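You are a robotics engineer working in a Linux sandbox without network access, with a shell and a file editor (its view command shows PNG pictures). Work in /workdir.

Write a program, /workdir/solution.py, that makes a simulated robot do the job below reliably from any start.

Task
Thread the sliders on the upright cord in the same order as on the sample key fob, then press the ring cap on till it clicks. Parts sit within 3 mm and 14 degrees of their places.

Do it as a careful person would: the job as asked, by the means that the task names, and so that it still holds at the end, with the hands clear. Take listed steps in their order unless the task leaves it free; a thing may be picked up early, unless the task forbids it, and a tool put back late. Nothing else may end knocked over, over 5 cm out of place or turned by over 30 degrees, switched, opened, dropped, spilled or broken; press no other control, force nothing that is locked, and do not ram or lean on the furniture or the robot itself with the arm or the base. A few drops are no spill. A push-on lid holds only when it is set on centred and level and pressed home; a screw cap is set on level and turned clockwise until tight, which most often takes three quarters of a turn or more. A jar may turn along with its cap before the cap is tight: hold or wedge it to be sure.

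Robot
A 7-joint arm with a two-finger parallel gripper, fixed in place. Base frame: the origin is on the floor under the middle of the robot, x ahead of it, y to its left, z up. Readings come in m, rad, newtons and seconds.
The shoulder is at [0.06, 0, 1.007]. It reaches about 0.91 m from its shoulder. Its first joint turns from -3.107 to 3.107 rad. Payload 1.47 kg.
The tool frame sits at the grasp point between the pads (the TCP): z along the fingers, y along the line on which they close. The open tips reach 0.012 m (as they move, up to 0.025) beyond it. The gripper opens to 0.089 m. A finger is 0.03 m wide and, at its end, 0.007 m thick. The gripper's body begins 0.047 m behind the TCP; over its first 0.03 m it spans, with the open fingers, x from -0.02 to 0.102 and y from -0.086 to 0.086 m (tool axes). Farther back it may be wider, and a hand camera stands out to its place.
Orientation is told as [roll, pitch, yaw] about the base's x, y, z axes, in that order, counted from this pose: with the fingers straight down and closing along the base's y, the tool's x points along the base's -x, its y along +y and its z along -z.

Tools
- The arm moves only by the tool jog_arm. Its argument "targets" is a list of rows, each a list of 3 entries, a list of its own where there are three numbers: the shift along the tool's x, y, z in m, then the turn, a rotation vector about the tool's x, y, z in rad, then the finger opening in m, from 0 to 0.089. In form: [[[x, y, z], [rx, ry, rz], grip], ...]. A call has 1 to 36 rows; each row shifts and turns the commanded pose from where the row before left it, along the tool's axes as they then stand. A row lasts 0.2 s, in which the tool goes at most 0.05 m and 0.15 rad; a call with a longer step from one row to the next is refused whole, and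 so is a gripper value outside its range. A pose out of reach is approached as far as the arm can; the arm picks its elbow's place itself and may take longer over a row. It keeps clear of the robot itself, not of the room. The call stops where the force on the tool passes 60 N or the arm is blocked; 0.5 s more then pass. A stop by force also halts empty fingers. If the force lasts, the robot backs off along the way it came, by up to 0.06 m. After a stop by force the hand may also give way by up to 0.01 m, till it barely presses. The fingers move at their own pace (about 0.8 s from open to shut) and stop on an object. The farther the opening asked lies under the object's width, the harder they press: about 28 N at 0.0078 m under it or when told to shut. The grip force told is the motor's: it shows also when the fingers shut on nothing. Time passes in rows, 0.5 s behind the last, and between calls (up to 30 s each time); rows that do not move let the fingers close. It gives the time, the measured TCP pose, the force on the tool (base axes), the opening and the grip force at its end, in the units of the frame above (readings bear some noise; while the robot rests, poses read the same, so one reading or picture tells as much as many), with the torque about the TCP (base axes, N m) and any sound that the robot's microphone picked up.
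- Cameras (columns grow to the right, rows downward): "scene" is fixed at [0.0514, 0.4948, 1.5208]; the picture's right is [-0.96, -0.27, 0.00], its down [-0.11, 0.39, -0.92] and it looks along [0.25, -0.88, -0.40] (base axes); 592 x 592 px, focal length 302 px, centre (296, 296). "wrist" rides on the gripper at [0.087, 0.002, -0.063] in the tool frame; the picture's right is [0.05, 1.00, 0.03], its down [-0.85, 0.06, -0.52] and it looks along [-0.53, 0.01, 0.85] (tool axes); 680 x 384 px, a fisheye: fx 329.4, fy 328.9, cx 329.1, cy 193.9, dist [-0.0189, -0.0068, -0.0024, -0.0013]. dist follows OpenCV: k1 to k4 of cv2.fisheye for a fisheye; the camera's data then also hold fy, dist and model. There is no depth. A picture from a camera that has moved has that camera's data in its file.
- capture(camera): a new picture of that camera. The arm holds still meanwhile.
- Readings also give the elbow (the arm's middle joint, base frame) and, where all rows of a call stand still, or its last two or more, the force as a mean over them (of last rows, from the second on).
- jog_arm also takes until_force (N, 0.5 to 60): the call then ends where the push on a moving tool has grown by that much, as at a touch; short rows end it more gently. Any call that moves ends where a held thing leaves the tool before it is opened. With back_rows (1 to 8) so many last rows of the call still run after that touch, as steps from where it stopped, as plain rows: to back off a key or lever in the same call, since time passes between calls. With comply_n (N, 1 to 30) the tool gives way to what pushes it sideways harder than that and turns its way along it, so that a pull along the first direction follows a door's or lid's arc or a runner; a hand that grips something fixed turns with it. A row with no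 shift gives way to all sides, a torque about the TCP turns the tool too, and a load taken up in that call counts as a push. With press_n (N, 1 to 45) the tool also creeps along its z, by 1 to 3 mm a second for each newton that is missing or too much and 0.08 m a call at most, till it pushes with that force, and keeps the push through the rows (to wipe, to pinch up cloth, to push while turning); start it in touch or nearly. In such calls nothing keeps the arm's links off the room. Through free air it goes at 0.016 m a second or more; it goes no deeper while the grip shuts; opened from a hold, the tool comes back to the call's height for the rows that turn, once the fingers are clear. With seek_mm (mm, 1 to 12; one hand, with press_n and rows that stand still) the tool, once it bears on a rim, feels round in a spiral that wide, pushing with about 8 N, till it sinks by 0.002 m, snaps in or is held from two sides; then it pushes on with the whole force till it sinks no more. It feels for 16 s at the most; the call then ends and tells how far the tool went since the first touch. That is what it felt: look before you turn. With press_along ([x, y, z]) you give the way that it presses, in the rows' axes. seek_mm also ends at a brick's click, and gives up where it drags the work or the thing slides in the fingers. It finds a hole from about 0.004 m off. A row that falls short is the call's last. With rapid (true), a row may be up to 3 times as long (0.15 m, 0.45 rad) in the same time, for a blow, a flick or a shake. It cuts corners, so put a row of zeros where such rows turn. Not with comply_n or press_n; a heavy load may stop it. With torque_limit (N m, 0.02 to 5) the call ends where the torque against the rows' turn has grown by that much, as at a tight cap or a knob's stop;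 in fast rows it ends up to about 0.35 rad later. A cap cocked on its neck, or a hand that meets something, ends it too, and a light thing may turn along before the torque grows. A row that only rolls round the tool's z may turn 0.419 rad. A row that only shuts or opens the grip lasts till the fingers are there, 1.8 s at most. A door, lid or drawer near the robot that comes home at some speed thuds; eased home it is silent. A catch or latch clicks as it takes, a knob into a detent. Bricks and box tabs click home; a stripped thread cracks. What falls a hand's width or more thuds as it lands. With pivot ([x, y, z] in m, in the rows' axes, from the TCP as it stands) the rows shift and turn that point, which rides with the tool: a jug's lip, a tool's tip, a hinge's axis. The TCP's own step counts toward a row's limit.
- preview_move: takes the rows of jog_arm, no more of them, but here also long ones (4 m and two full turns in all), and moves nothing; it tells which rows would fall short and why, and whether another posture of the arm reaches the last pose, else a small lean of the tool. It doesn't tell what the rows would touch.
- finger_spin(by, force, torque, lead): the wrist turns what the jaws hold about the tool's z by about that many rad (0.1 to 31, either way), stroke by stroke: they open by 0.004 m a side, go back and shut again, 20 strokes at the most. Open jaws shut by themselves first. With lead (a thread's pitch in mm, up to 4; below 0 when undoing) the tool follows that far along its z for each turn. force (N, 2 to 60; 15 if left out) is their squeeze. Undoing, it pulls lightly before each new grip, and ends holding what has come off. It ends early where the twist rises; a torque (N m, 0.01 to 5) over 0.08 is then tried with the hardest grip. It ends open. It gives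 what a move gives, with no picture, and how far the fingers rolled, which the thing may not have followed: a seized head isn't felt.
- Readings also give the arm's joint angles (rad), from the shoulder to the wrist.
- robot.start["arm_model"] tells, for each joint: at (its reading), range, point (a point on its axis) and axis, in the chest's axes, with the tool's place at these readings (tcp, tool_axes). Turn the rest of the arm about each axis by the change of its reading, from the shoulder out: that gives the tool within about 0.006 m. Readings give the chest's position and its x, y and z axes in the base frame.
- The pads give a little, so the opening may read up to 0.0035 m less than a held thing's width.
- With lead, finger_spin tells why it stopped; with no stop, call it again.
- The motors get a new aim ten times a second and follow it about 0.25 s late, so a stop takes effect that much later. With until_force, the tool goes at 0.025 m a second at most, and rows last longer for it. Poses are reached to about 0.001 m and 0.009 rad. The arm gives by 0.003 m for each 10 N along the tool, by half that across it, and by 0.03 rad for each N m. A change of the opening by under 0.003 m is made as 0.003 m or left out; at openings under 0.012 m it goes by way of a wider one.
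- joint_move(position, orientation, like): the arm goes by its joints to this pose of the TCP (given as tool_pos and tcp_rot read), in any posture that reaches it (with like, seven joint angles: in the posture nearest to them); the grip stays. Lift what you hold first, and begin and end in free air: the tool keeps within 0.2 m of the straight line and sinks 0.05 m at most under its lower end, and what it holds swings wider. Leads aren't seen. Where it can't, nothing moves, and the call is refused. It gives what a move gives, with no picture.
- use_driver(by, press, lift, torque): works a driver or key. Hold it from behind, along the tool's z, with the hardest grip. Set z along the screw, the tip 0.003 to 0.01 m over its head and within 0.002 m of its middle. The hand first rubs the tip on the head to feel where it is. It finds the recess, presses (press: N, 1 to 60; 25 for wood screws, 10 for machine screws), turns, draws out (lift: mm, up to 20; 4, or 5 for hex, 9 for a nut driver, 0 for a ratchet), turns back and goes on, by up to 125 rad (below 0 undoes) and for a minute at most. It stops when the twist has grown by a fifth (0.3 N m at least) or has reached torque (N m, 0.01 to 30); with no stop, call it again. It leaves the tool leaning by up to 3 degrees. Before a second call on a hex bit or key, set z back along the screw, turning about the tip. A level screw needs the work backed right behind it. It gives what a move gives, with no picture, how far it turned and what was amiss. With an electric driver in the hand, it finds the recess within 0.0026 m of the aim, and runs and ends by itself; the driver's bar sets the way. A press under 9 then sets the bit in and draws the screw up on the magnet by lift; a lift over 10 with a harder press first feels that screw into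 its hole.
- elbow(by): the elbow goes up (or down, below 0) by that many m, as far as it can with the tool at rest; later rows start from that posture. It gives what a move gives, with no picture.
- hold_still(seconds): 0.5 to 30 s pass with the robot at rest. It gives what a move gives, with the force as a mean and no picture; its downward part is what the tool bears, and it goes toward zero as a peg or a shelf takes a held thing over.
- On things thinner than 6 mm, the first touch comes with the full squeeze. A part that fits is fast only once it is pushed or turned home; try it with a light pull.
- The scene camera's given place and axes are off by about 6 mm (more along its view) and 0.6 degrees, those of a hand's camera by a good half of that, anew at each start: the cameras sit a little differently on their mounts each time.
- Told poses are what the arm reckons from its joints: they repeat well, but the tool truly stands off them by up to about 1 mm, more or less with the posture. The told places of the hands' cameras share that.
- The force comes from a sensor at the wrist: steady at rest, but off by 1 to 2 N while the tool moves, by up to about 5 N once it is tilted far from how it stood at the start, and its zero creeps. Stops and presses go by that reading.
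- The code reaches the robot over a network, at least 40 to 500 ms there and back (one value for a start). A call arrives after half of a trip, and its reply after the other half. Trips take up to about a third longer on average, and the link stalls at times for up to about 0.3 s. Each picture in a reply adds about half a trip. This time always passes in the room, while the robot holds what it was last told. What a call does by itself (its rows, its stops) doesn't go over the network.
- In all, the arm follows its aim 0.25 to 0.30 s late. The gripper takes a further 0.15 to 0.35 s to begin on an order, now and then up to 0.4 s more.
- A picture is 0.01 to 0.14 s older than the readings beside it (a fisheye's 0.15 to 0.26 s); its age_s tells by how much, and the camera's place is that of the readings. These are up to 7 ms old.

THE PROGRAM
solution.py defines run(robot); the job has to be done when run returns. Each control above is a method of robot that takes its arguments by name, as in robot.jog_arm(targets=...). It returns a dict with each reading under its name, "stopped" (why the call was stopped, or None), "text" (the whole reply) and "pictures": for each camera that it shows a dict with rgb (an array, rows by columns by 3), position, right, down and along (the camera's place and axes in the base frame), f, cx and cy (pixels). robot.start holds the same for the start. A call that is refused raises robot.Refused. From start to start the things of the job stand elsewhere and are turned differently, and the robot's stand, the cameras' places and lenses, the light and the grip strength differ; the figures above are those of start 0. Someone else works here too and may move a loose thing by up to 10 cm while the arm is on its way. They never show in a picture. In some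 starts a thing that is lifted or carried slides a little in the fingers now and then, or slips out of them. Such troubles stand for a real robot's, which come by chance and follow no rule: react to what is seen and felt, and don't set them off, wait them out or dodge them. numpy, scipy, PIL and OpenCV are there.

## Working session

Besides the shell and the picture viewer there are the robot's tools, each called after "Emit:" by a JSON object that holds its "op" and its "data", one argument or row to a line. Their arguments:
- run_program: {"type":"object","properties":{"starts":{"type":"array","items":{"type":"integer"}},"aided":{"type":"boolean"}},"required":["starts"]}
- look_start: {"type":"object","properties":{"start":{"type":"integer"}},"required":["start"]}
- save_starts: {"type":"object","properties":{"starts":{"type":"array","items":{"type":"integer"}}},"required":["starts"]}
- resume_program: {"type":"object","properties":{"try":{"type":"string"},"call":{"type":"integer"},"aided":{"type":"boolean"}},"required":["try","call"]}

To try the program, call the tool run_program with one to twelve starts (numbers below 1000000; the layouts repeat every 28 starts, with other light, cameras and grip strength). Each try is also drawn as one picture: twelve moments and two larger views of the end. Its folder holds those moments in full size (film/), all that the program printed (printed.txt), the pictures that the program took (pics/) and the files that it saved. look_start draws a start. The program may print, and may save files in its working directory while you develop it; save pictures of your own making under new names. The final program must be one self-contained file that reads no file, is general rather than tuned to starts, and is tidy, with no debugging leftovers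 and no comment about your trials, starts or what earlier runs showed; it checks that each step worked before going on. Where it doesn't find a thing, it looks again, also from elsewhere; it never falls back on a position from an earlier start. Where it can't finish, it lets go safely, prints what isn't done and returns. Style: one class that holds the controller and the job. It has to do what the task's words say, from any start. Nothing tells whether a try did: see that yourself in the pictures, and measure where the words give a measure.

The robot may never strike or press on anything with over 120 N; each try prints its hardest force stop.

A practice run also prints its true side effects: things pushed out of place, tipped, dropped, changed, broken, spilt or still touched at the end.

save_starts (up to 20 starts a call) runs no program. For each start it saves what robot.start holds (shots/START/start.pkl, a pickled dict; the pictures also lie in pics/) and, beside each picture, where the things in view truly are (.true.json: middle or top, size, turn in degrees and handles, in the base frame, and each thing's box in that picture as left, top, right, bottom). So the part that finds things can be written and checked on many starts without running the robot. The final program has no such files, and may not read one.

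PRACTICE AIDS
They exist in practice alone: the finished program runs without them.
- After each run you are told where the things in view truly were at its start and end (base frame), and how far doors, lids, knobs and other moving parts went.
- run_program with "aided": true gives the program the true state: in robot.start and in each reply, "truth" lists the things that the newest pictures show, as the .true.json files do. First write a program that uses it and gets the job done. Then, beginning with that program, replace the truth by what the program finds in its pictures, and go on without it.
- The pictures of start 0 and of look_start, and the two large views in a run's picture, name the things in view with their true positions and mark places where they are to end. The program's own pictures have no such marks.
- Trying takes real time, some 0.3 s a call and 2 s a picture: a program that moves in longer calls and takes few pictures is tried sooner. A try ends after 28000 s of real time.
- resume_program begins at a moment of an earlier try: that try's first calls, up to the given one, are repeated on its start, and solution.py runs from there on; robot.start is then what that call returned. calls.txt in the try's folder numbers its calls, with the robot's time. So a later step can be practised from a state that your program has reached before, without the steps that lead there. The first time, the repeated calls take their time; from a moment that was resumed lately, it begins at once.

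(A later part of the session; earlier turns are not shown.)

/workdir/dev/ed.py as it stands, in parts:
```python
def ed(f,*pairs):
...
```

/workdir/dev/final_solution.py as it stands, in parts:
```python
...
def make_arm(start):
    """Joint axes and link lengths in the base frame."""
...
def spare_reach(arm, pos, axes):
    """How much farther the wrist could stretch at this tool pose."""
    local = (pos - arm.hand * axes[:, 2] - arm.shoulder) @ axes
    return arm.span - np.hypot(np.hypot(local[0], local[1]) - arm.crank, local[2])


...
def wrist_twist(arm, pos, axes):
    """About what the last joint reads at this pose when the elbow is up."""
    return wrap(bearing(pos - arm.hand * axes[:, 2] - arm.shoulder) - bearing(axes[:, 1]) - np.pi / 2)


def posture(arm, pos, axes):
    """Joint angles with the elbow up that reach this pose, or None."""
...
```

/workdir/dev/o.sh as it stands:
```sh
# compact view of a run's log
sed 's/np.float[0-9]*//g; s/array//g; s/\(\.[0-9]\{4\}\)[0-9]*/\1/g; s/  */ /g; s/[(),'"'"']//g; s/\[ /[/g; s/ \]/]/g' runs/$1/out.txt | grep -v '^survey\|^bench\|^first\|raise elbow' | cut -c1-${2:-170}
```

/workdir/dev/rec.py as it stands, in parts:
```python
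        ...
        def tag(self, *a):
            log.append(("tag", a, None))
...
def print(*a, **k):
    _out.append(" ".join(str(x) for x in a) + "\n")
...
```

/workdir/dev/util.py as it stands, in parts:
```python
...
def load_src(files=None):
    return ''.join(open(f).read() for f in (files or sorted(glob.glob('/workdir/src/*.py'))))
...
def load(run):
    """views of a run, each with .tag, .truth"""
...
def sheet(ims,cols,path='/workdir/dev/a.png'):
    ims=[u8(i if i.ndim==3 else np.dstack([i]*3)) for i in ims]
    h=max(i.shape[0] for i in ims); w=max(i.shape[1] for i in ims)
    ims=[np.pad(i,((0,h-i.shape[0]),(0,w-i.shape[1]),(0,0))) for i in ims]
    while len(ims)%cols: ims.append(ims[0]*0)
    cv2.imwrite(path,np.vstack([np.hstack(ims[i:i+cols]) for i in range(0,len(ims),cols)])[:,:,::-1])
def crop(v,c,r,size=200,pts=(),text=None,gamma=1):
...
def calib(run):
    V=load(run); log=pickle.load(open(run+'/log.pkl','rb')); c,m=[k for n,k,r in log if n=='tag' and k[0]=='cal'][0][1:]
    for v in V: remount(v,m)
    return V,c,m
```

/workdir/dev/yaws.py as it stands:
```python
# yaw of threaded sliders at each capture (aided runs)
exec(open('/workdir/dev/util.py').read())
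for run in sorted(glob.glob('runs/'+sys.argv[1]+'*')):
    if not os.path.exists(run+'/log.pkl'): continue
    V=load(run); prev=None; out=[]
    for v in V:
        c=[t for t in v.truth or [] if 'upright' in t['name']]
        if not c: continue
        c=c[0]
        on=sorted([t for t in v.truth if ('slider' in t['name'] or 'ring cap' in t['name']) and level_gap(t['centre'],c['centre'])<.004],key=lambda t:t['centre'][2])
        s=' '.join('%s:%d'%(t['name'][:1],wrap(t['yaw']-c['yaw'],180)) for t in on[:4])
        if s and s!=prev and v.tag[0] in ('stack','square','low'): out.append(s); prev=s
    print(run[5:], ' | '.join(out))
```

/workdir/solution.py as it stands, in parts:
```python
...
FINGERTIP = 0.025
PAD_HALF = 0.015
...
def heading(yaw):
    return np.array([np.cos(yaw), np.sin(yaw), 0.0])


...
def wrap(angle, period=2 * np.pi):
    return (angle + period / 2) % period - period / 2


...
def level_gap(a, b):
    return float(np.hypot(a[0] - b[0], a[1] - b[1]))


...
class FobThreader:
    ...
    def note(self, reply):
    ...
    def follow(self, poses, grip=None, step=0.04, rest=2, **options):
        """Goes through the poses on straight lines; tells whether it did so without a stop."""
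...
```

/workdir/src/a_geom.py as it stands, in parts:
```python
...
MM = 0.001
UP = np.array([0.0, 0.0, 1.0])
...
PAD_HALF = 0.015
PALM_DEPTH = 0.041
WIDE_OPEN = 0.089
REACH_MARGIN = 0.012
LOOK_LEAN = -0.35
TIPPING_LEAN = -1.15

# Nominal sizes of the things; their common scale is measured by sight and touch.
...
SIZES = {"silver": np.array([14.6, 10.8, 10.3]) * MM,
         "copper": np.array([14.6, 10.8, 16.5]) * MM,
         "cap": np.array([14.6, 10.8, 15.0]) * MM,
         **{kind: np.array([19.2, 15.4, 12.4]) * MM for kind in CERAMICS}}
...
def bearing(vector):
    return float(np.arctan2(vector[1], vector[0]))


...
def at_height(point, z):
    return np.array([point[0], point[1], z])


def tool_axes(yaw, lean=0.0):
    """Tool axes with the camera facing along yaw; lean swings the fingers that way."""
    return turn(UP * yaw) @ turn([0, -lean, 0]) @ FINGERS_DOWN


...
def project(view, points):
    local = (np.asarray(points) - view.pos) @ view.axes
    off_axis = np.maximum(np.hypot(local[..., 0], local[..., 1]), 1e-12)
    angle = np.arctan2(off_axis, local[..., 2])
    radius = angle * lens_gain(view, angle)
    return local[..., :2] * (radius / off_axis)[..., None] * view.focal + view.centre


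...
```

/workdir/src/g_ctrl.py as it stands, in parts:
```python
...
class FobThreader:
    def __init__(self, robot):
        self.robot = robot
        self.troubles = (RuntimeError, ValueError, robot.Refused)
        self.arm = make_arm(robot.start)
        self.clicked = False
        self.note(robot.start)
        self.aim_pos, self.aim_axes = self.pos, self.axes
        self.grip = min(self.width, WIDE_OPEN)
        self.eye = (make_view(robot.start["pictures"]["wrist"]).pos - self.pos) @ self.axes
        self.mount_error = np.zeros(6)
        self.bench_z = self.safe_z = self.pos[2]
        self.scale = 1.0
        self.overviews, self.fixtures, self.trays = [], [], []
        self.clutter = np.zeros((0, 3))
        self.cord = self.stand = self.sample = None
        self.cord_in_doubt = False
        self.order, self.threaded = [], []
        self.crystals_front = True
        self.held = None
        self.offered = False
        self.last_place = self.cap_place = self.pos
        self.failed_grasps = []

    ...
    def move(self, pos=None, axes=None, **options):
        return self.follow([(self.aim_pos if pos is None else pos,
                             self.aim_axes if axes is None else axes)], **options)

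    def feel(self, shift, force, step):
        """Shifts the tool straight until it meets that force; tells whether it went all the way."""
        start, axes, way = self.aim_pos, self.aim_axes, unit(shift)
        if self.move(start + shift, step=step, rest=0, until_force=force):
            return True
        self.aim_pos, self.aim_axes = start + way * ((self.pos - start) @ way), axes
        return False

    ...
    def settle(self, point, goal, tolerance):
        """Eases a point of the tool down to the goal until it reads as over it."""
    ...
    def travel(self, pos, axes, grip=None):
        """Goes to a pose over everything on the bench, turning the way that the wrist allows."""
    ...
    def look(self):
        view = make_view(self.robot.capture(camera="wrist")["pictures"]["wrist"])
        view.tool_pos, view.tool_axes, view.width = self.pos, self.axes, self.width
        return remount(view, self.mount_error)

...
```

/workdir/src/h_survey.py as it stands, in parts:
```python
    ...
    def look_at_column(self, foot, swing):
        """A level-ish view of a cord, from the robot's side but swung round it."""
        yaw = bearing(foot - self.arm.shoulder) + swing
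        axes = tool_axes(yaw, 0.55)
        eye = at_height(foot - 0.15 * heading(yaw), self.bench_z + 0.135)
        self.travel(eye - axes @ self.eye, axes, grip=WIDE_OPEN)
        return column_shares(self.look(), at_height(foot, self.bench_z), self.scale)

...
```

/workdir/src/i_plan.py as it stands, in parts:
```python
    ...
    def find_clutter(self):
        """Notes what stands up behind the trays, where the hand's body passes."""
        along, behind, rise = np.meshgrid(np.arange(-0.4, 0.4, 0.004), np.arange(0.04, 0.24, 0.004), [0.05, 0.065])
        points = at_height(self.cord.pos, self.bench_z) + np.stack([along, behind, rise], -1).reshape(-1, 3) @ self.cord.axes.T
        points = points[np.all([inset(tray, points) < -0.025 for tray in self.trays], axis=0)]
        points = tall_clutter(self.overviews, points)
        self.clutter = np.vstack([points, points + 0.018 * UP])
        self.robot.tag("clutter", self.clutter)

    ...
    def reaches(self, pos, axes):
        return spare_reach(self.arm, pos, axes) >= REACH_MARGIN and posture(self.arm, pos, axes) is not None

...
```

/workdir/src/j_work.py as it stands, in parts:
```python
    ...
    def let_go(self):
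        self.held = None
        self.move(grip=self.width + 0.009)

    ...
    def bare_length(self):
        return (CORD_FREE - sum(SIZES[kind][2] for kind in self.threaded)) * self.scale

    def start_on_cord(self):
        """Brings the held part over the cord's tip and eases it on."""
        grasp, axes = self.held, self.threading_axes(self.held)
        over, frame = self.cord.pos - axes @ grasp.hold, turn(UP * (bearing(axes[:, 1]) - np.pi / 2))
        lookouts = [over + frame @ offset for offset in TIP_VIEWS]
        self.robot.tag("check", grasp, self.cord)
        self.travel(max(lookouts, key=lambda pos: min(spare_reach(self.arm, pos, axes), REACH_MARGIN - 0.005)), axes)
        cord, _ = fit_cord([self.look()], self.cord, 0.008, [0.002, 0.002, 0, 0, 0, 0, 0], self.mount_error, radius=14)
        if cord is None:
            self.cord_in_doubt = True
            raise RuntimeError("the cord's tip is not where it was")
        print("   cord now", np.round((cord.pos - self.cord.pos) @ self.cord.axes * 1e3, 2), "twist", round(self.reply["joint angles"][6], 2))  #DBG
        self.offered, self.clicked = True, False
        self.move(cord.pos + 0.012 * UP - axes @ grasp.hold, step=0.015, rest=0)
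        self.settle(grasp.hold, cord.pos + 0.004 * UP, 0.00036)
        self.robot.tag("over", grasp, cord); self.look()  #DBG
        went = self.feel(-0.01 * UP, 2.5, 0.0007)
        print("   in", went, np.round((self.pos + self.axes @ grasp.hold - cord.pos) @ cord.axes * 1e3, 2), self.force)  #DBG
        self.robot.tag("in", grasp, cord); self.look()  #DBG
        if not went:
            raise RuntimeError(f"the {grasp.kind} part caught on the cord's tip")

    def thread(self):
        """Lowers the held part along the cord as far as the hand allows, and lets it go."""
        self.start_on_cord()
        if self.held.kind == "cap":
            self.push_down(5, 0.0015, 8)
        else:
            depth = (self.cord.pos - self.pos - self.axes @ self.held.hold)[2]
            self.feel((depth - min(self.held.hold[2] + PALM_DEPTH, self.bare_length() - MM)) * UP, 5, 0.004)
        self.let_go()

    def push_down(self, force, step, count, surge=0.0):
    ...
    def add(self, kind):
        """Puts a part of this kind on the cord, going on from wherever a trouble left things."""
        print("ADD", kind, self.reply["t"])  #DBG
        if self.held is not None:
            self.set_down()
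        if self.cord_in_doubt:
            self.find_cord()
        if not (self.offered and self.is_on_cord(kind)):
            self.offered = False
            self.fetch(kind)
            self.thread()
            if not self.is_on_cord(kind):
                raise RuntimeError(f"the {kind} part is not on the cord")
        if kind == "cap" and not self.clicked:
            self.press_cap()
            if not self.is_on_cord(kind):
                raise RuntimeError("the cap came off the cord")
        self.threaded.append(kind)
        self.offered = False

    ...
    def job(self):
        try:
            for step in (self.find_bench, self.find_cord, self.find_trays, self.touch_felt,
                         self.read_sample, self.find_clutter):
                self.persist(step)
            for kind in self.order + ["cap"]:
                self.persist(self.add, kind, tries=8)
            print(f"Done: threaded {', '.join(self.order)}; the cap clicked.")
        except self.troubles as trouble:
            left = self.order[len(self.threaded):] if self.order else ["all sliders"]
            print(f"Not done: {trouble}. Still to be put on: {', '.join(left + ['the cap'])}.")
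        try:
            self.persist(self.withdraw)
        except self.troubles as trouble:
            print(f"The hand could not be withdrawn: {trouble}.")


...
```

View /workdir/runs/027_start161/film.png

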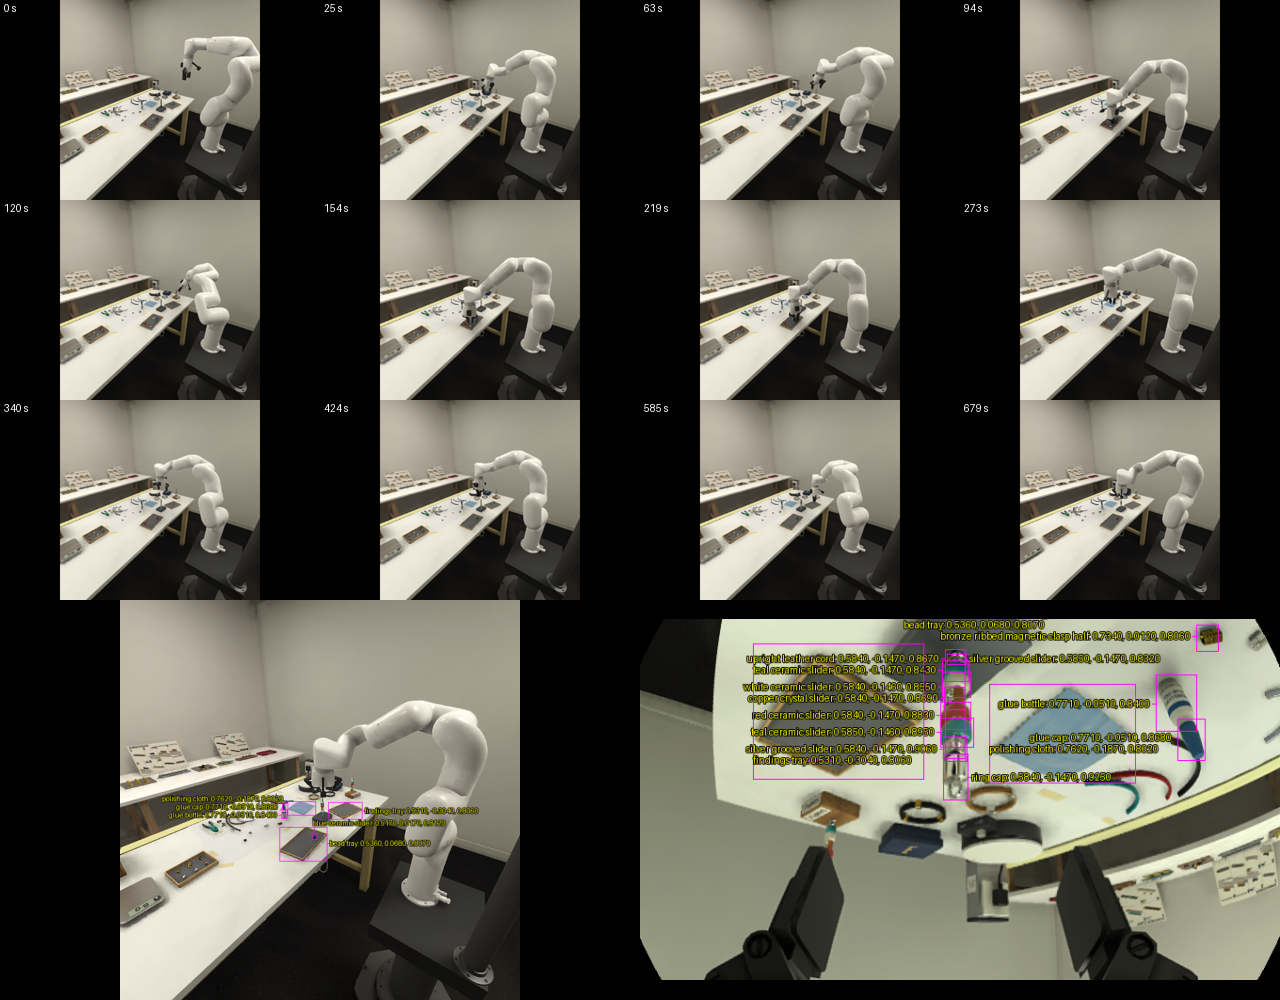

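```bash
cd /workdir && grep -h '^cord' runs/017*/out.txt | sed 's/np.float64//g; s/array//g' | cut -c1-90; cat dev/cal.py | head -20; python3 dev/cal.py 017 | cut -c1-170; grep -n "def part_solid" -A22 src/d_parts.py; grep -n "def loop" -A8 src/*.py; python3 - <<'EOF'
import json
J=json.load(open('/workdir/shots/0/pics/000_scene.true.json')); J=J if isinstance(J,list) else J['things']
for t in J:
    if any(k in t['name'] for k in('stand','holder','block','vise','fob')): print(t)
EOF
```

```text
cord (([ 0.6145, -0.184 ,  0.9088]), ([-0.002,  0.001,  1.   ]), (0.8838099503714367), (0.
cord (([ 0.6716, -0.2709,  0.9248]), ([-0.002, -0.001,  1.   ]), (0.9083130898193565), (0.
cord (([ 0.6276, -0.2901,  0.9354]), ([-0.002, -0.003,  1.   ]), (0.9908880195737444), (0.
cord (([ 0.657 , -0.0896,  0.9191]), ([-0.001, -0.001,  1.   ]), (1.0029599736205914), (0.
cord (([ 0.6246, -0.2643,  0.9343]), ([-0.003, -0.001,  1.   ]), (1.0232663557827495), (0.
cord (([ 0.6665, -0.0734,  0.9228]), ([-0.001, -0.001,  1.   ]), (0.943052267505411), (0.2
cord (([ 0.5621, -0.242 ,  0.9241]), ([-0.002,  0.003,  1.   ]), (0.8942739241993215), (0.
cord (([ 0.5598, -0.2266,  0.9379]), ([ 0.004, -0.001,  1.   ]), (1.038087222479173), (0.2
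exec(open('/workdir/dev/util.py').read())
for run in sorted(glob.glob('runs/'+sys.argv[1]+'*')):
    V,c,m=calib(run); t=truth(V,'upright')[0]; out=open(run+'/out.txt').read(); O=[]
    for v in V:
        if v.tag[0]=='over':
            g,cord=v.tag[1:]; h=Record(pos=v.tool_pos+v.tool_axes@g.hold,axes=v.tool_axes@g.part_axes,scale=c.scale); mid=placed(h,UP*.006)
            p=min([t for t in v.truth if g.kind in t['name']] or [dict(centre=mid*np.nan)],key=lambda t:np.linalg.norm(t['centre']-mid))
            O.append('%.0f'%((p['centre']-mid)@heading(bearing(v.tool_axes[:,1])-np.pi/2)*1e3))
    now=np.array([[float(x) for x in s.split()] for s in re.findall(r'cord now \[(.*?)\]',out)]).reshape(-1,3)
    print(run[9:],'tip err',np.round((c.pos-at_height(t['centre'],t['foot_top_z'][1]))*1e3,1),re.findall(r'tiptouch.*|felt \S+',out),'scale %.3f %.3f'%(c.scale,np.ptp(t['foot_top_z'])/.119),'hold x',' '.join(O),'now',np.abs(now).max(0,initial=0)[:2])
start113 tip err [ 0.5 -2.  -2.2] ['felt -0.3'] scale 0.886 0.899 hold x 2 2 1 -2 2 0 1 2 now [0.52 0.56]
start115 tip err [-0.4  0.1 -0.2] ['felt -0.9'] scale 0.913 0.908 hold x 1 -0 -0 0 0 -1 0 0 now [0.78 0.26]
start116 tip err [ 0.6  0.9 -0.6] ['felt -2.3'] scale 1.003 1.000 hold x -1 0 -0 1 -1 -0 0 -0 now [0.26 0.4 ]
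start117 tip err [-0.   0.4  0.1] ['felt -0.7'] scale 1.007 1.000 hold x 0 0 0 -1 -0 -0 -0 -0 now [0.43 0.31]
start121 tip err [-0.4  0.7  0.3] ['felt -2.4'] scale 1.037 1.034 hold x -1 0 -1 -1 -0 -0 0 1 now [0.41 0.31]
start122 tip err [-0.5 -0.4 -0.2] ['felt -3.3'] scale 0.961 0.966 hold x -0 0 0 0 -1 1 0 1 now [0.35 0.3 ]
start124 tip err [ 0.1 -1.   0.1] ['felt -0.9'] scale 0.899 0.899 hold x 0 0 0 -1 0 1 0 0 now [0.43 0.21]
start126 tip err [-0.2  0.4 -1.1] ['felt -0.6'] scale 1.041 1.042 hold x -0 -0 -1 -0 -0 -0 -1 -0 now [0.63 0.25]
4:def part_solid(kind):
5-    """A part's body, with its origin in the middle of its foot."""
6-    length, width, height = SIZES[kind]
7-    if kind not in CERAMICS:
8-        return np.vstack([loop(length, width, z) for z in (0.3 * MM, height - 0.3 * MM)])
9-    return np.vstack([loop(length - inset, width - inset, z)
10-                      for inset, rise in np.array([[4.0, 0.0], [1.4, 0.8], [0.0, 3.0]]) * MM
11-                      for z in (rise, height - rise)])
12-
13-
14-def middle_of(part):
15-    return placed(part, UP * SIZES[part.kind][2] / 2)
16-
17-
18-def curve_normals(view, thing, points):
19-    """Outward picture normals of a closed convex curve."""
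20-    pixels = project(view, placed(thing, points))
21-    tangent = unit(np.roll(pixels, -1, 0) - np.roll(pixels, 1, 0))
22-    normals = np.c_[tangent[:, 1], -tangent[:, 0]]
23-    return normals * np.sign((normals * (pixels - pixels.mean(0))).sum())
24-
25-
26-def part_contours(view, part):
src/c_cord.py:4:def loop(length, width, z, power=3.3, count=32):
src/c_cord.py-5-    """A rounded oblong in the part's frame: x along its length, z along its hole."""
src/c_cord.py-6-    angles = (np.arange(count) + 0.5) * 2 * np.pi / count
src/c_cord.py-7-    circle = np.stack([np.cos(angles), np.sin(angles)], -1)
src/c_cord.py-8-    radius = (np.abs(circle) ** power).sum(1, keepdims=True) ** (-1 / power)
src/c_cord.py-9-    return np.c_[circle * radius * [length / 2, width / 2], np.full(count, z)]
src/c_cord.py-10-
src/c_cord.py-11-
src/c_cord.py-12-def cord_solid(length):
```

```bash
cd /workdir && cat > dev/sq.py <<'EOF'
exec(open('/workdir/dev/util.py').read())
import json
for s in range(28):
    st=pickle.load(open(f'shots/{s}/start.pkl','rb')); arm=make_arm(st); T=[]
    for f in glob.glob(f'shots/{s}/pics/*.true.json'):
        J=json.load(open(f)); T+=J if isinstance(J,list) else J['things']
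    c=[t for t in T if 'upright' in t['name']]
    if not c: print(s,'no cord'); continue
    c=c[0]; foot=at_height(c['centre'],c['foot_top_z'][1]-.097)
    out=[]
    yaw0=np.radians(c['yaw'])
    for q in range(4):
        axes=tool_axes(yaw0+q*np.pi/2,0.55); pos=foot-axes@[.012,0,.027]
        top=at_height(pos,foot[2]+.167)
        out.append('%4d/%4d %s%s tw%5.1f'%(1e3*spare_reach(arm,pos,axes),1e3*spare_reach(arm,top,axes),'Y' if posture(arm,pos,axes) is not None else '-','Y' if posture(arm,top,axes) is not None else '-',wrist_twist(arm,pos,axes)))
    print('%2d'%s,c['yaw'],' | '.join(out))
print(arm.limits,arm.hand,arm.crank,arm.span)
EOF
python3 dev/sq.py
```

```text
 0 -91.0  107/  78 YY tw -1.7 |  185/ 159 YY tw  2.7 |    5/ -23 Y- tw  1.0 |  -67/ -98 -- tw -0.3
 1 -96.0  152/ 122 YY tw -1.6 |  260/ 233 YY tw  2.9 |   95/  64 YY tw  1.1 |   -5/ -36 -- tw -0.2
 2 -88.0   86/  56 YY tw -1.8 |  151/ 123 YY tw  2.6 |  -32/ -62 -- tw  1.0 |  -94/-125 -- tw -0.4
 3 -94.0   85/  56 YY tw -1.7 |  168/ 142 YY tw  2.7 |   -7/ -37 -- tw  1.1 |  -87/-118 -- tw -0.3
 4 -93.0  125/  92 YY tw -1.8 |  195/ 164 YY tw  2.6 |   12/ -20 Y- tw  1.0 |  -53/ -87 -- tw -0.4
 5 -85.0  134/ 104 YY tw -1.6 |  238/ 210 YY tw  2.8 |   70/  39 YY tw  1.1 |  -26/ -58 -- tw -0.2
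 6 -43.0  137/ 106 YY tw -1.6 |  237/ 209 YY tw  2.8 |   67/  35 YY tw  1.1 |  -25/ -58 -- tw -0.2
 7 -85.0   63/  35 YY tw -1.6 |  171/ 147 YY tw  2.9 |    9/ -19 Y- tw  1.2 |  -95/-124 -- tw -0.2
 8 -85.0   33/   9 YY tw -1.5 |  144/ 125 YY tw  2.9 |  -12/ -37 -- tw  1.2 | -121/-148 -- tw -0.1
9 no cord
10 -83.0  127/  96 YY tw -1.6 |  230/ 202 YY tw  2.8 |   62/  30 YY tw  1.1 |  -34/ -66 -- tw -0.2
11 no cord
12 -94.0  198/ 163 YY tw -1.7 |  279/ 245 YY tw  2.7 |   97/  62 YY tw  1.0 |   24/ -10 Y- tw -0.3
13 no cord
14 -97.0  194/ 154 YY tw -1.6 |  288/ 250 YY tw  2.7 |  111/  73 YY tw  1.1 |   26/ -12 Y- tw -0.2
15 no cord
16 no cord
17 no cord
18 -89.0  151/ 119 YY tw -1.8 |  212/ 182 YY tw  2.5 |   25/  -6 Y- tw  0.9 |  -31/ -63 -- tw -0.4
19 -90.0  126/  96 YY tw -1.7 |  207/ 180 YY tw  2.7 |   29/  -1 Y- tw  1.0 |  -47/ -78 -- tw -0.3
20 -93.0  173/ 138 YY tw -1.8 |  241/ 208 YY tw  2.6 |   55/  21 YY tw  0.9 |   -6/ -41 -- tw -0.4
21 -92.0  192/ 155 YY tw -1.6 |  297/ 263 YY tw  2.8 |  127/  91 YY tw  1.1 |   32/  -4 Y- tw -0.2
22 no cord
23 no cord
24 -91.0  135/ 104 YY tw -1.7 |  215/ 185 YY tw  2.7 |   35/   3 YY tw  1.0 |  -39/ -71 -- tw -0.3
25 -95.0  128/  96 YY tw -1.7 |  218/ 189 YY tw  2.7 |   43/  11 YY tw  1.1 |  -41/ -73 -- tw -0.3
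26 -96.0  199/ 168 YY tw -1.7 |  277/ 248 YY tw  2.6 |   96/  64 YY tw  1.0 |   25/  -7 Y- tw -0.3
27 no cord
[[-3.05433  3.05433]
 [-2.02458  2.05949]
 [-3.05433  3.05433]
 [-0.05236  3.15905]
 [-3.05433  3.05433]
 [-1.65806  3.10669]
 [-3.05433  3.05433]] 0.24679056216843417 0.07597084542895252 0.6488899359867204
```

```bash
cd /workdir && cp -r src /tmp/src_before_square && cat dev/ed.py && python3 - <<'EOF'
exec(open('dev/ed.py').read())
ed('a_geom.py', "LOOK_LEAN = -0.35\n", "LOOK_LEAN = -0.35\nSIDE_LEAN = 0.55\n")
ed('h_survey.py', "axes = tool_axes(yaw, 0.55)", "axes = tool_axes(yaw, SIDE_LEAN)")
ed('g_ctrl.py', "        self.offered = False\n", "        self.offered = self.seated = False\n")
ed('i_plan.py', """        points = at_height(self.cord.pos, self.bench_z) + np.stack([along, behind, rise], -1).reshape(-1, 3) @ self.cord.axes.T
""", """        offsets = np.stack([along, behind, rise], -1).reshape(-1, 3)
        points = at_height(self.cord.pos, self.bench_z) + offsets @ self.cord.axes.T
""")
ed('j_work.py', "        self.offered, self.clicked = True, False\n", "        self.offered, self.seated, self.clicked = True, False, False\n",
"""            depth = (self.cord.pos - self.pos - self.axes @ self.held.hold)[2]
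            self.feel((depth - min(self.held.hold[2] + PALM_DEPTH, self.bare_length() - MM)) * UP, 5, 0.004)
        self.let_go()
""", """            deepest = min(self.held.hold[2] + PALM_DEPTH, self.bare_length() - MM)
            self.feel((self.depth_on_cord() - deepest) * UP, 5, 0.004)
            self.seated = self.depth_on_cord() > self.bare_length() - 0.003
        self.let_go()

    def square_up(self, kind):
        \"\"\"Brings a slider that slid down by itself in line with the cord, by closing the pads on it.\"\"\"
        size = SIZES[kind] * self.scale
        top = self.cord.pos + (size[2] - self.bare_length()) * UP
        for quarter in (0, 2, 1, 3):
            axes = tool_axes(bearing(self.cord.axes[:, 0]) + quarter * np.pi / 2, SIDE_LEAN)
            if self.reaches(self.cord.pos + 0.02 * UP - axes @ PAD_CORNER, axes):
                break
        else:
            raise RuntimeError(f"the {kind} slider cannot be reached from the side")
        width = size[1 - quarter % 2]
        self.travel(self.cord.pos + 0.02 * UP - axes @ PAD_CORNER, axes, grip=width + 0.014)
        if not self.feel(top - self.cord.pos - 0.016 * UP, 5, 0.005):
            raise RuntimeError("the hand met something beside the cord")
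        self.settle(PAD_CORNER, top, 0.0005)
        self.robot.tag("square"); self.look(); before = self.force  #DBG
        self.move(grip=width - MM)
        pinched = self.reply["finger_force"]
        print("   pinch", quarter, round(width, 4), self.width, pinched, np.round((self.force - before) @ self.axes, 1))  #DBG
        self.robot.tag("square"); self.look()  #DBG
        self.move(grip=width + 0.014)
        self.robot.tag("square"); self.look()  #DBG
""",
"""    def start_on_cord(self):
""", """    def depth_on_cord(self):
        return (self.cord.pos - self.pos - self.axes @ self.held.hold)[2]

    def start_on_cord(self):
""",
"""        if kind == "cap" and not self.clicked:
""", """        if kind != "cap" and not self.seated:
            self.square_up(kind)
        if kind == "cap" and not self.clicked:
""")
ed('a_geom.py', "PALM_DEPTH = 0.041\n", "PAD_CORNER = np.array([0.007, 0.0, 0.0187])\nPALM_DEPTH = 0.041\n")
EOF
sh dev/build.sh && sed -i 's/for kind in self.order + \["cap"\]:/for kind in self.order[:4]:/' solution.py && grep -n "self.order\[:4\]" solution.py
```

```text
def ed(f,*pairs):
    p='/workdir/src/'+f; s=open(p).read()
    for a,b in zip(pairs[::2],pairs[1::2]):
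        if isinstance(a,tuple):
            i=s.index(a[0]); j=s.index(a[1],i+1) if a[1] else len(s); s=s[:i]+b+s[j:]
        else:
            assert s.count(a)>=1,(f,a); s=s.replace(a,b)
    open(p,'w').write(s)
1532:            for kind in self.order[:4]:
```

Emit:
{"op": "run_program", "data": {
  "starts": [116,122,161],
  "aided": true
}}

```text
start 116: the program ran to its end; ended at 551 s after 270 calls; force stops 0; side effects: none; picture: runs/028_start116/film.png
truly, at the start (base frame, m): silver grooved slider middle [0.526, -0.439, 0.818], turned -17.0 degrees; teal ceramic slider middle [0.525, -0.123, 0.819], turned -99.0 degrees; white ceramic slider middle [0.575, -0.019, 0.819], turned -26.0 degrees; copper crystal slider middle [0.608, -0.472, 0.821], turned 113.0 degrees; red ceramic slider middle [0.601, -0.422, 0.819], turned -100.0 degrees; teal ceramic slider middle [0.6, -0.12, 0.819], turned 39.0 degrees; silver grooved slider middle [0.571, -0.478, 0.818], turned -108.0 degrees; ring cap middle [0.535, -0.036, 0.825], turned -163.0 degrees; blue ceramic slider middle [0.556, -0.152, 0.819], turned -76.0 degrees; upright leather cord middle [0.627, -0.291, 0.876], turned -93.0 degrees; bead tray middle [0.57, -0.097, 0.814], turned -76.0 degrees; findings tray middle [0.573, -0.464, 0.814], turned -86.0 degrees
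truly, at the end (base frame, m): silver grooved slider middle [0.526, -0.439, 0.818], turned -17.0 degrees; white ceramic slider middle [0.628, -0.291, 0.864], turned -96.0 degrees; copper crystal slider middle [0.627, -0.291, 0.878], turned -93.0 degrees; red ceramic slider middle [0.601, -0.422, 0.819], turned -100.0 degrees; teal ceramic slider middle [0.628, -0.29, 0.852], turned -93.0 degrees; silver grooved slider middle [0.628, -0.291, 0.84], turned -93.0 degrees; upright leather cord middle [0.627, -0.291, 0.876], turned -93.0 degrees; blue ceramic slider middle [0.556, -0.151, 0.819], turned -76.0 degrees; glue cap middle [0.831, -0.223, 0.877], turned -66.0 degrees; bead tray middle [0.57, -0.097, 0.814], turned -76.0 degrees; glue bottle middle [0.831, -0.223, 0.849], turned -66.0 degrees; bronze ribbed magnetic clasp half middle [0.779, -0.133, 0.814], turned -113.0 degrees; polishing cloth middle [0.804, -0.332, 0.809], its own corners [[0.737, -0.271, 0.809], [0.746, -0.394, 0.81], [0.869, -0.392, 0.809], [0.86, -0.268, 0.809]], 100% lying open; bronze plain magnetic clasp half middle [0.783, -0.123, 0.814], turned -93.0 degrees; findings tray middle [0.573, -0.464, 0.814], turned -86.0 degrees; silver ribbed magnetic clasp half middle [0.824, -0.081, 0.814], turned -81.0 degrees
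truly, parts that move: turntable switch slides from 0 (shut) to 24 (open) mm: 0 at the start, 0 to 0 on the way, 0 at the end

start 122: the program ran to its end; ended at 386 s after 228 calls; force stops 0; side effects: none; picture: runs/028_start122/film.png
truly, at the start (base frame, m): silver grooved slider middle [0.561, 0.185, 0.81], turned -104.0 degrees; teal ceramic slider middle [0.639, 0.136, 0.811], turned -148.0 degrees; white ceramic slider middle [0.706, -0.235, 0.811], turned 52.0 degrees; copper crystal slider middle [0.673, -0.259, 0.813], turned 84.0 degrees; red ceramic slider middle [0.571, 0.142, 0.811], turned 93.0 degrees; teal ceramic slider middle [0.616, 0.215, 0.811], turned 22.0 degrees; silver grooved slider middle [0.653, -0.193, 0.81], turned -135.0 degrees; ring cap middle [0.713, -0.264, 0.817], turned 53.0 degrees; findings tray middle [0.681, -0.234, 0.806], turned -79.0 degrees; upright leather cord middle [0.667, -0.073, 0.866], turned -83.0 degrees; sample key fob middle [0.675, -0.405, 0.868], turned -99.0 degrees
truly, at the end (base frame, m): silver grooved slider middle [0.667, -0.074, 0.831], turned -83.0 degrees; teal ceramic slider middle [0.639, 0.136, 0.811], turned -148.0 degrees; white ceramic slider middle [0.667, -0.073, 0.854], turned 98.0 degrees; copper crystal slider middle [0.667, -0.073, 0.868], turned -83.0 degrees; red ceramic slider middle [0.645, 0.179, 0.811], turned 93.0 degrees; teal ceramic slider middle [0.667, -0.073, 0.842], turned -82.0 degrees; silver grooved slider middle [0.653, -0.193, 0.81], turned -135.0 degrees; ring cap middle [0.713, -0.264, 0.817], turned 53.0 degrees; upright leather cord middle [0.667, -0.073, 0.866], turned -83.0 degrees; blue ceramic slider middle [0.602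, 0.099, 0.811], turned -73.0 degrees; findings tray middle [0.681, -0.234, 0.806], turned -79.0 degrees; glue cap middle [0.859, 0.056, 0.867], turned -18.0 degrees; bead tray middle [0.613, 0.153, 0.806], turned -73.0 degrees; polishing cloth middle [0.848, -0.085, 0.801], its own corners [[0.772, -0.036, 0.801], [0.801, -0.156, 0.802], [0.922, -0.132, 0.801], [0.892, -0.012, 0.801]], 100% lying open; glue bottle middle [0.859, 0.056, 0.839], turned -18.0 degrees; bronze ribbed magnetic clasp half middle [0.816, 0.115, 0.806], turned -63.0 degrees
truly, parts that move: turntable switch slides from 0 (shut) to 26 (open) mm: 0 at the start, 0 to 0 on the way, 0 at the end

start 161: the program ran to its end; ended at 458 s after 239 calls; force stops 0; side effects: none; picture: runs/028_start161/film.png
truly, at the start (base frame, m): silver grooved slider middle [0.502, 0.132, 0.811], turned -57.0 degrees; teal ceramic slider middle [0.555, -0.309, 0.812], turned 13.0 degrees; white ceramic slider middle [0.545, 0.039, 0.812], turned 105.0 degrees; copper crystal slider middle [0.523, -0.317, 0.814], turned 95.0 degrees; red ceramic slider middle [0.559, 0.133, 0.812], turned 18.0 degrees; teal ceramic slider middle [0.506, 0.049, 0.812], turned 151.0 degrees; silver grooved slider middle [0.514, -0.287, 0.811], turned -167.0 degrees; ring cap middle [0.532, -0.344, 0.818], turned 43.0 degrees; upright leather cord middle [0.584, -0.147, 0.867], turned -92.0 degrees; findings tray middle [0.531, -0.304, 0.806], turned -105.0 degrees; blue ceramic slider middle [0.517, 0.017, 0.812], turned -85.0 degrees
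truly, at the end (base frame, m): silver grooved slider middle [0.584, -0.147, 0.832], turned -94.0 degrees; teal ceramic slider middle [0.555, -0.309, 0.812], turned 13.0 degrees; white ceramic slider middle [0.584, -0.147, 0.855], turned -92.0 degrees; copper crystal slider middle [0.584, -0.147, 0.869], turned -92.0 degrees; red ceramic slider middle [0.559, 0.133, 0.812], turned 18.0 degrees; teal ceramic slider middle [0.584, -0.147, 0.843], turned 83.0 degrees; silver grooved slider middle [0.514, -0.287, 0.811], turned -167.0 degrees; ring cap middle [0.532, -0.344, 0.818], turned 43.0 degrees; upright leather cord middle [0.584, -0.147, 0.867], turned -91.0 degrees; blue ceramic slider middle [0.517, 0.017, 0.812], turned -85.0 degrees; glue cap middle [0.771, -0.051, 0.868], turned -104.0 degrees; bead tray middle [0.536, 0.068, 0.807], turned -85.0 degrees; findings tray middle [0.531, -0.304, 0.806], turned -105.0 degrees; glue bottle middle [0.771, -0.051, 0.84], turned -104.0 degrees; bronze ribbed magnetic clasp half middle [0.734, 0.012, 0.806], turned -112.0 degrees; polishing cloth middle [0.762, -0.187, 0.802], its own corners [[0.694, -0.126, 0.802], [0.704, -0.249, 0.803], [0.827, -0.246, 0.802], [0.817, -0.122, 0.802]], 100% lying open
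truly, parts that move: turntable switch slides from 0 (shut) to 23 (open) mm: 0 at the start, 0 to 0 on the way, 0 at the end; turntable plate turns from 0 (shut) to 360 (open) degrees: -0 at the start, -0 to -0 on the way, -0 at the end
```

```bash
cd /workdir && python3 dev/yaws.py 028; for s in 116 122 161; do echo == $s; sh dev/o.sh 028_start$s | grep 'ADD\|pinch\|cord now\|Trying\|^ !\|resync'; done
```

```text
028_start116 s:2 | s:1 | s:0 t:0 | s:0 t:0 w:-3 | s:0 t:0 w:-3 c:0
028_start122 s:-2 | s:0 | s:0 t:1 | s:0 t:1 w:1 | s:0 t:1 w:1 c:0
028_start161 s:-2 | s:-2 t:-13 | s:-3 t:-6 | s:-3 t:-6 w:-1 | s:-3 t:-6 w:-1 c:-1
== 116
 resync [-1.4 1. -1.1] [-0.003 0.002 0.002]
 ! 101.7 stopped in row 13: the force on the tool changed by as much as was asked; the commanded pose now lies on the rows line as far along as the tool got [] [0.5 0.4 0
ADD silver 129.5
 cord now [-0.18 -0.06 -0.] twist 1.21
 pinch 0 0.0108 0.0108 4.5 [0. -0. 0.]
ADD teal 231.5
 cord now [-0.04 0.23 -0.] twist 1.18
 pinch 0 0.0154 0.0155 2.1 [-0.1 -0.1 -0.1]
ADD white 332.0
 resync [-0.9 -1.4 -0.] [-0.002 0.001 0.006]
 cord now [-0.24 0.05 -0.] twist 1.1
 pinch 0 0.0154 0.0155 3.7 [-0. -0.1 -0.]
ADD copper 430.3
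Trying again: the fingers did not close on the copper part.
ADD copper 473.5
 cord now [0.43 0.24 0.] twist -1.96
== 122
 ! 81.5 stopped in row 14: the force on the tool changed by as much as was asked; the commanded pose now lies on the rows line as far along as the tool got [] [0. -0.1 0.
ADD silver 105.2
 cord now [-0.11 0.19 0.] twist -0.23
 pinch 0 0.0104 0.0105 27.4 [-0. -0. -0.]
ADD teal 174.4
 cord now [-0.11 0.25 0.] twist 1.37
 pinch 0 0.0148 0.015 18.4 [-0. 0.1 -0.]
ADD white 255.3
 cord now [-0.12 0.15 0.] twist 1.52
 resync [-0.6 -0.3 -1.6] [0.003 0.002 0.003]
ADD copper 319.6
 cord now [0.04 -0.06 -0.] twist -1.86
== 161
 ! 94.5 stopped in row 12: the force on the tool changed by as much as was asked; the commanded pose now lies on the rows line as far along as the tool got [] [-0.1 -0.1 
 resync [0.4 0.2 -1.9] [0.001 0.003 0.002]
ADD silver 121.9
 cord now [-0.06 0.08 -0.] twist 1.33
 pinch 0 0.0105 0.0105 4.3 [-0.3 0.1 -0.1]
ADD teal 208.1
 cord now [-0.06 0.03 -0.] twist 1.26
 resync [-0.3 0.5 -1.5] [-0.001 -0.002 0.002]
 pinch 0 0.015 0.015 27.6 [0. 0. -0.]
ADD white 294.4
 cord now [0.16 -0.29 0.] twist 1.37
 pinch 0 0.015 0.0153 2.8 [0. -0. 0.]
ADD copper 388.2
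 resync [-0.7 -0.1 -1.4] [-0.001 0.001 0.004]
 cord now [0.21 -0.16 0.] twist -1.8
```

```bash
cd /workdir && rm -f dev/a.png && python3 - <<'EOF'
exec(open('dev/util.py').read())
V,c,m=calib('runs/028_start161')
ims=[]
for v in V:
    if v.tag[0]=='square':
        p=project(v,v.tool_pos+v.tool_axes@PAD_CORNER); ims.append(crop(v,p,85,300,gamma=.7))
sheet(ims,3)
EOF
```

```text
(no output)
```

View /workdir/dev/a.png

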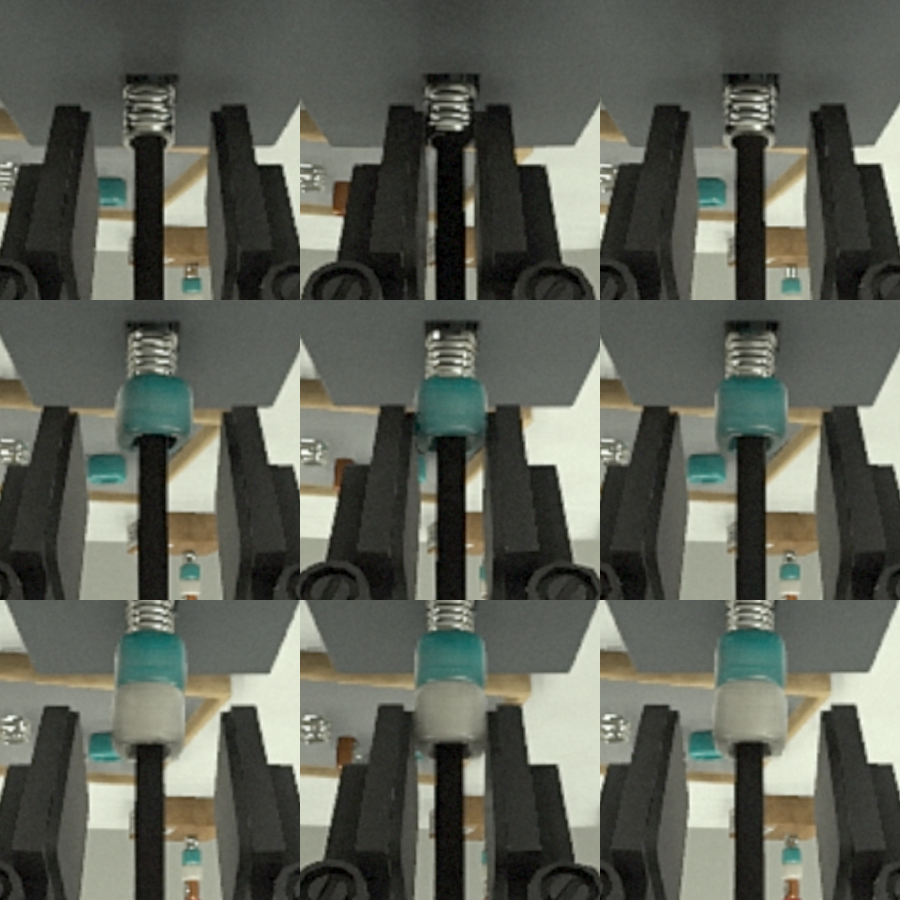

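```bash
cd /workdir && python3 - <<'EOF'
exec(open('dev/util.py').read())
for s in (161,116):
    V,c,m=calib('runs/028_start%d'%s)
    print(s,[v.call for v in V if v.tag[0]=='square'],c.pos.tolist(),bearing(c.axes[:,0]),c.scale)
EOF
cat > dev/sqtest.py <<'EOF'

def run(robot):
    self = FobThreader.__new__(FobThreader)
    self.robot, self.clicked, self.held = robot, False, None
    self.note(robot.hold_still(seconds=0.5))
    self.aim_pos, self.aim_axes, self.grip = self.pos, self.axes, self.width
    def yaw():
        T = robot.capture(camera="wrist")["truth"]
        c = [t for t in T if "upright" in t["name"]][0]
        on = sorted([t for t in T if "slider" in t["name"] and level_gap(t["centre"], c["centre"]) < .004], key=lambda t: t["centre"][2])
        return int(wrap(on[-1]["yaw"] - c["yaw"], 180)), on[-1]["name"].split()[0], c["yaw"]
    kind = yaw()[1]
    size = SIZES[kind] * SCALE
    axes = tool_axes(YAW, SIDE_LEAN)
    foot = self.pos + self.axes @ np.array([0.007, 0.0, 0.0187]) - size[2] * UP
    def place(ahead, rise, axes):
        return foot + rise * UP - ahead * heading(bearing(axes[:, 1]) - np.pi / 2) - axes @ [PAD_HALF, 0, FINGERTIP]
    for ahead, rise, grip in VARIANTS:
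        out = []
        for sign in (1, -1, 1, -1):
            now = yaw()[0]
            self.move(place(.0045, .001, axes), axes, grip=size[1] + .01)
            self.move(grip=size[1] - .002)
            other = tool_axes(YAW + np.radians(sign * 14 - now), SIDE_LEAN)
            self.follow([(place(.0045, .001, a), a) for a in [tool_axes(YAW + k / 4 * np.radians(sign * 14 - now), SIDE_LEAN) for k in (1, 2, 3, 4)]])
            self.move(grip=size[1] + .01)
            self.move(place(ahead, rise, axes), axes)
            seq = [yaw()[0]]
            for k in range(2):
                self.move(grip=size[1] + grip)
                f = np.linalg.norm(self.force[:2])
                self.move(grip=size[1] + .01)
                seq.append(yaw()[0])
            out.append(seq)
        print(kind, ahead, rise, grip, out, round(f, 1), yaw()[2])
EOF
python3 - <<'EOF'
import os; os.chdir('/workdir')
exec(open('dev/util.py').read())
V,c,m=calib('runs/028_start161')
open('solution.py','w').write(load_src()+'\nSCALE,YAW=%r,%r\nVARIANTS=[(.0035,.003,-.001),(.0045,.001,-.001),(.0045,.001,-.008),(.007,.001,-.001)]\n'%(float(c.scale),bearing(c.axes[:,0]))+open('dev/sqtest.py').read())
EOF
```

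```text
161 [108, 110, 112, 153, 155, 157, 197, 199, 201] [0.5841037753966142, -0.14685119157358933, 0.92465421787276] -1.6081603289562025 0.9729339657612496
116 [112, 114, 116, 159, 161, 163, 206, 208, 210] [0.6276048050138691, -0.29017617108509247, 0.9353825023736365] -1.6153714476008303 1.0023552428396645
```

Emit:
{"op": "resume_program", "data": {
  "try": "028_start161",
  "call": 153,
  "aided": true
}}

```text
start 161: the program ran to its end; ended at 591 s after 214 calls; force stops 0; side effects: the hand isn't clear of fob slider0; picture: runs/029_start161/film.png
truly, at the start (base frame, m): silver grooved slider middle [0.502, 0.132, 0.811], turned -57.0 degrees; teal ceramic slider middle [0.555, -0.309, 0.812], turned 13.0 degrees; white ceramic slider middle [0.545, 0.039, 0.812], turned 105.0 degrees; copper crystal slider middle [0.523, -0.317, 0.814], turned 95.0 degrees; red ceramic slider middle [0.559, 0.133, 0.812], turned 18.0 degrees; teal ceramic slider middle [0.506, 0.049, 0.812], turned 151.0 degrees; silver grooved slider middle [0.514, -0.287, 0.811], turned -167.0 degrees; ring cap middle [0.532, -0.344, 0.818], turned 43.0 degrees; upright leather cord middle [0.584, -0.147, 0.867], turned -92.0 degrees; findings tray middle [0.531, -0.304, 0.806], turned -105.0 degrees; blue ceramic slider middle [0.517, 0.017, 0.812], turned -85.0 degrees
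truly, at the end (base frame, m): silver grooved slider middle [0.584, -0.147, 0.832], turned -86.0 degrees; teal ceramic slider middle [0.555, -0.309, 0.812], turned 13.0 degrees; red ceramic slider middle [0.559, 0.133, 0.812], turned 18.0 degrees; teal ceramic slider middle [0.584, -0.147, 0.843], turned 80.0 degrees; silver grooved slider middle [0.514, -0.287, 0.811], turned -167.0 degrees; upright leather cord middle [0.584, -0.147, 0.867], turned -91.0 degrees; blue ceramic slider middle [0.517, 0.017, 0.812], turned -85.0 degrees; findings tray middle [0.531, -0.304, 0.806], turned -105.0 degrees; polishing cloth middle [0.762, -0.187, 0.802], its own corners [[0.694, -0.126, 0.802], [0.704, -0.249, 0.803], [0.827, -0.246, 0.802], [0.817, -0.122, 0.802]], 100% lying open; glue cap middle [0.771, -0.051, 0.868], turned -104.0 degrees; glue bottle middle [0.771, -0.051, 0.84], turned -104.0 degrees; bead tray middle [0.536, 0.068, 0.807], turned -85.0 degrees; leather bangle middle [0.784, -0.344, 0.808], turned -50.0 degrees; leather bangle middle [0.726, -0.443, 0.808], turned 4.0 degrees; plain leather cord middle [0.938, -0.191, 0.806], turned 174.0 degrees; turntable switch middle [0.827, -0.421, 0.829], slid to 0.0 (shut 0.0, open 0.023)
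truly, parts that move: turntable plate turns from 0 (shut) to 360 (open) degrees: -0 at the start, -0 to -0 on the way, -0 at the end; turntable switch slides from 0 (shut) to 23 (open) mm: 0 at the start, 0 to 0 on the way, 0 at the end
teal 0.0035 0.003 -0.001 [[15, 12, 4], [-13, -9, -7], [13, 8, 8], [-12, -5, -3]] 0.5 -100.0
   ! 416.8 stopped in row 2: the held thing left the tool; the commanded pose is now the measured one [] [-0.55 -0.34  0.06] 0.015
teal 0.0045 0.001 -0.001 [[13, 6, 6], [-12, -12, 7], [12, 6, 6], [-11, -11, -11]] 0.7 -98.0
teal 0.0045 0.001 -0.008 [[13, 1, 1], [-12, -11, -10], [15, 12, 12], [-11, -6, -5]] 0.7 -90.0
teal 0.007 0.001 -0.001 [[12, -1, 0], [-12, -8, -7], [13, 4, 3], [-13, -9, -9]] 0.9 -91.0
```

Emit:
{"op": "resume_program", "data": {
  "try": "028_start161",
  "call": 108,
  "aided": true
}}

```text
start 161: the program ran to its end; ended at 497 s after 214 calls; force stops 0; side effects: the hand isn't clear of fob slider0; picture: runs/030_start161/film.png
truly, at the start (base frame, m): silver grooved slider middle [0.502, 0.132, 0.811], turned -57.0 degrees; teal ceramic slider middle [0.555, -0.309, 0.812], turned 13.0 degrees; white ceramic slider middle [0.545, 0.039, 0.812], turned 105.0 degrees; copper crystal slider middle [0.523, -0.317, 0.814], turned 95.0 degrees; red ceramic slider middle [0.559, 0.133, 0.812], turned 18.0 degrees; teal ceramic slider middle [0.506, 0.049, 0.812], turned 151.0 degrees; silver grooved slider middle [0.514, -0.287, 0.811], turned -167.0 degrees; ring cap middle [0.532, -0.344, 0.818], turned 43.0 degrees; upright leather cord middle [0.584, -0.147, 0.867], turned -92.0 degrees; findings tray middle [0.531, -0.304, 0.806], turned -105.0 degrees; blue ceramic slider middle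 [0.517, 0.017, 0.812], turned -85.0 degrees
truly, at the end (base frame, m): silver grooved slider middle [0.585, -0.147, 0.832], turned -94.0 degrees; teal ceramic slider middle [0.555, -0.309, 0.812], turned 13.0 degrees; red ceramic slider middle [0.559, 0.133, 0.812], turned 18.0 degrees; teal ceramic slider middle [0.506, 0.049, 0.812], turned 151.0 degrees; silver grooved slider middle [0.514, -0.287, 0.811], turned -167.0 degrees; upright leather cord middle [0.585, -0.147, 0.867], turned -95.0 degrees; blue ceramic slider middle [0.517, 0.017, 0.812], turned -85.0 degrees; findings tray middle [0.531, -0.304, 0.806], turned -105.0 degrees; polishing cloth middle [0.762, -0.187, 0.802], its own corners [[0.694, -0.126, 0.802], [0.704, -0.249, 0.803], [0.827, -0.246, 0.802], [0.817, -0.122, 0.802]], 100% lying open; glue cap middle [0.771, -0.051, 0.868], turned -104.0 degrees; glue bottle middle [0.771, -0.051, 0.84], turned -104.0 degrees; bead tray middle [0.536, 0.068, 0.807], turned -85.0 degrees; leather bangle middle [0.784, -0.344, 0.808], turned -50.0 degrees; leather bangle middle [0.726, -0.443, 0.808], turned 4.0 degrees; plain leather cord middle [0.938, -0.191, 0.806], turned 174.0 degrees; turntable switch middle [0.827, -0.421, 0.829], slid to 0.0 (shut 0.0, open 0.023)
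truly, parts that move: turntable plate turns from 0 (shut) to 360 (open) degrees: -0 at the start, -0 to -0 on the way, -0 at the end; turntable switch slides from 0 (shut) to 23 (open) mm: 0 at the start, 0 to 0 on the way, 0 at the end
silver 0.0035 0.003 -0.001 [[10, -5, -5], [-11, -1, -1], [11, -6, -5], [-9, -1, 0]] 0.4 -93.0
silver 0.0045 0.001 -0.001 [[11, -6, -4], [-13, -2, -2], [10, -4, -4], [-10, -2, -2]] 0.5 -90.0
silver 0.0045 0.001 -0.008 [[11, -4, -2], [-7, 3, 4], [6, -2, -2], [-8, 4, 3]] 0.6 -95.0
silver 0.007 0.001 -0.001 [[7, 0, 0], [-10, 1, 0], [9, 1, 1], [-8, 2, 1]] 0.8 -95.0
```

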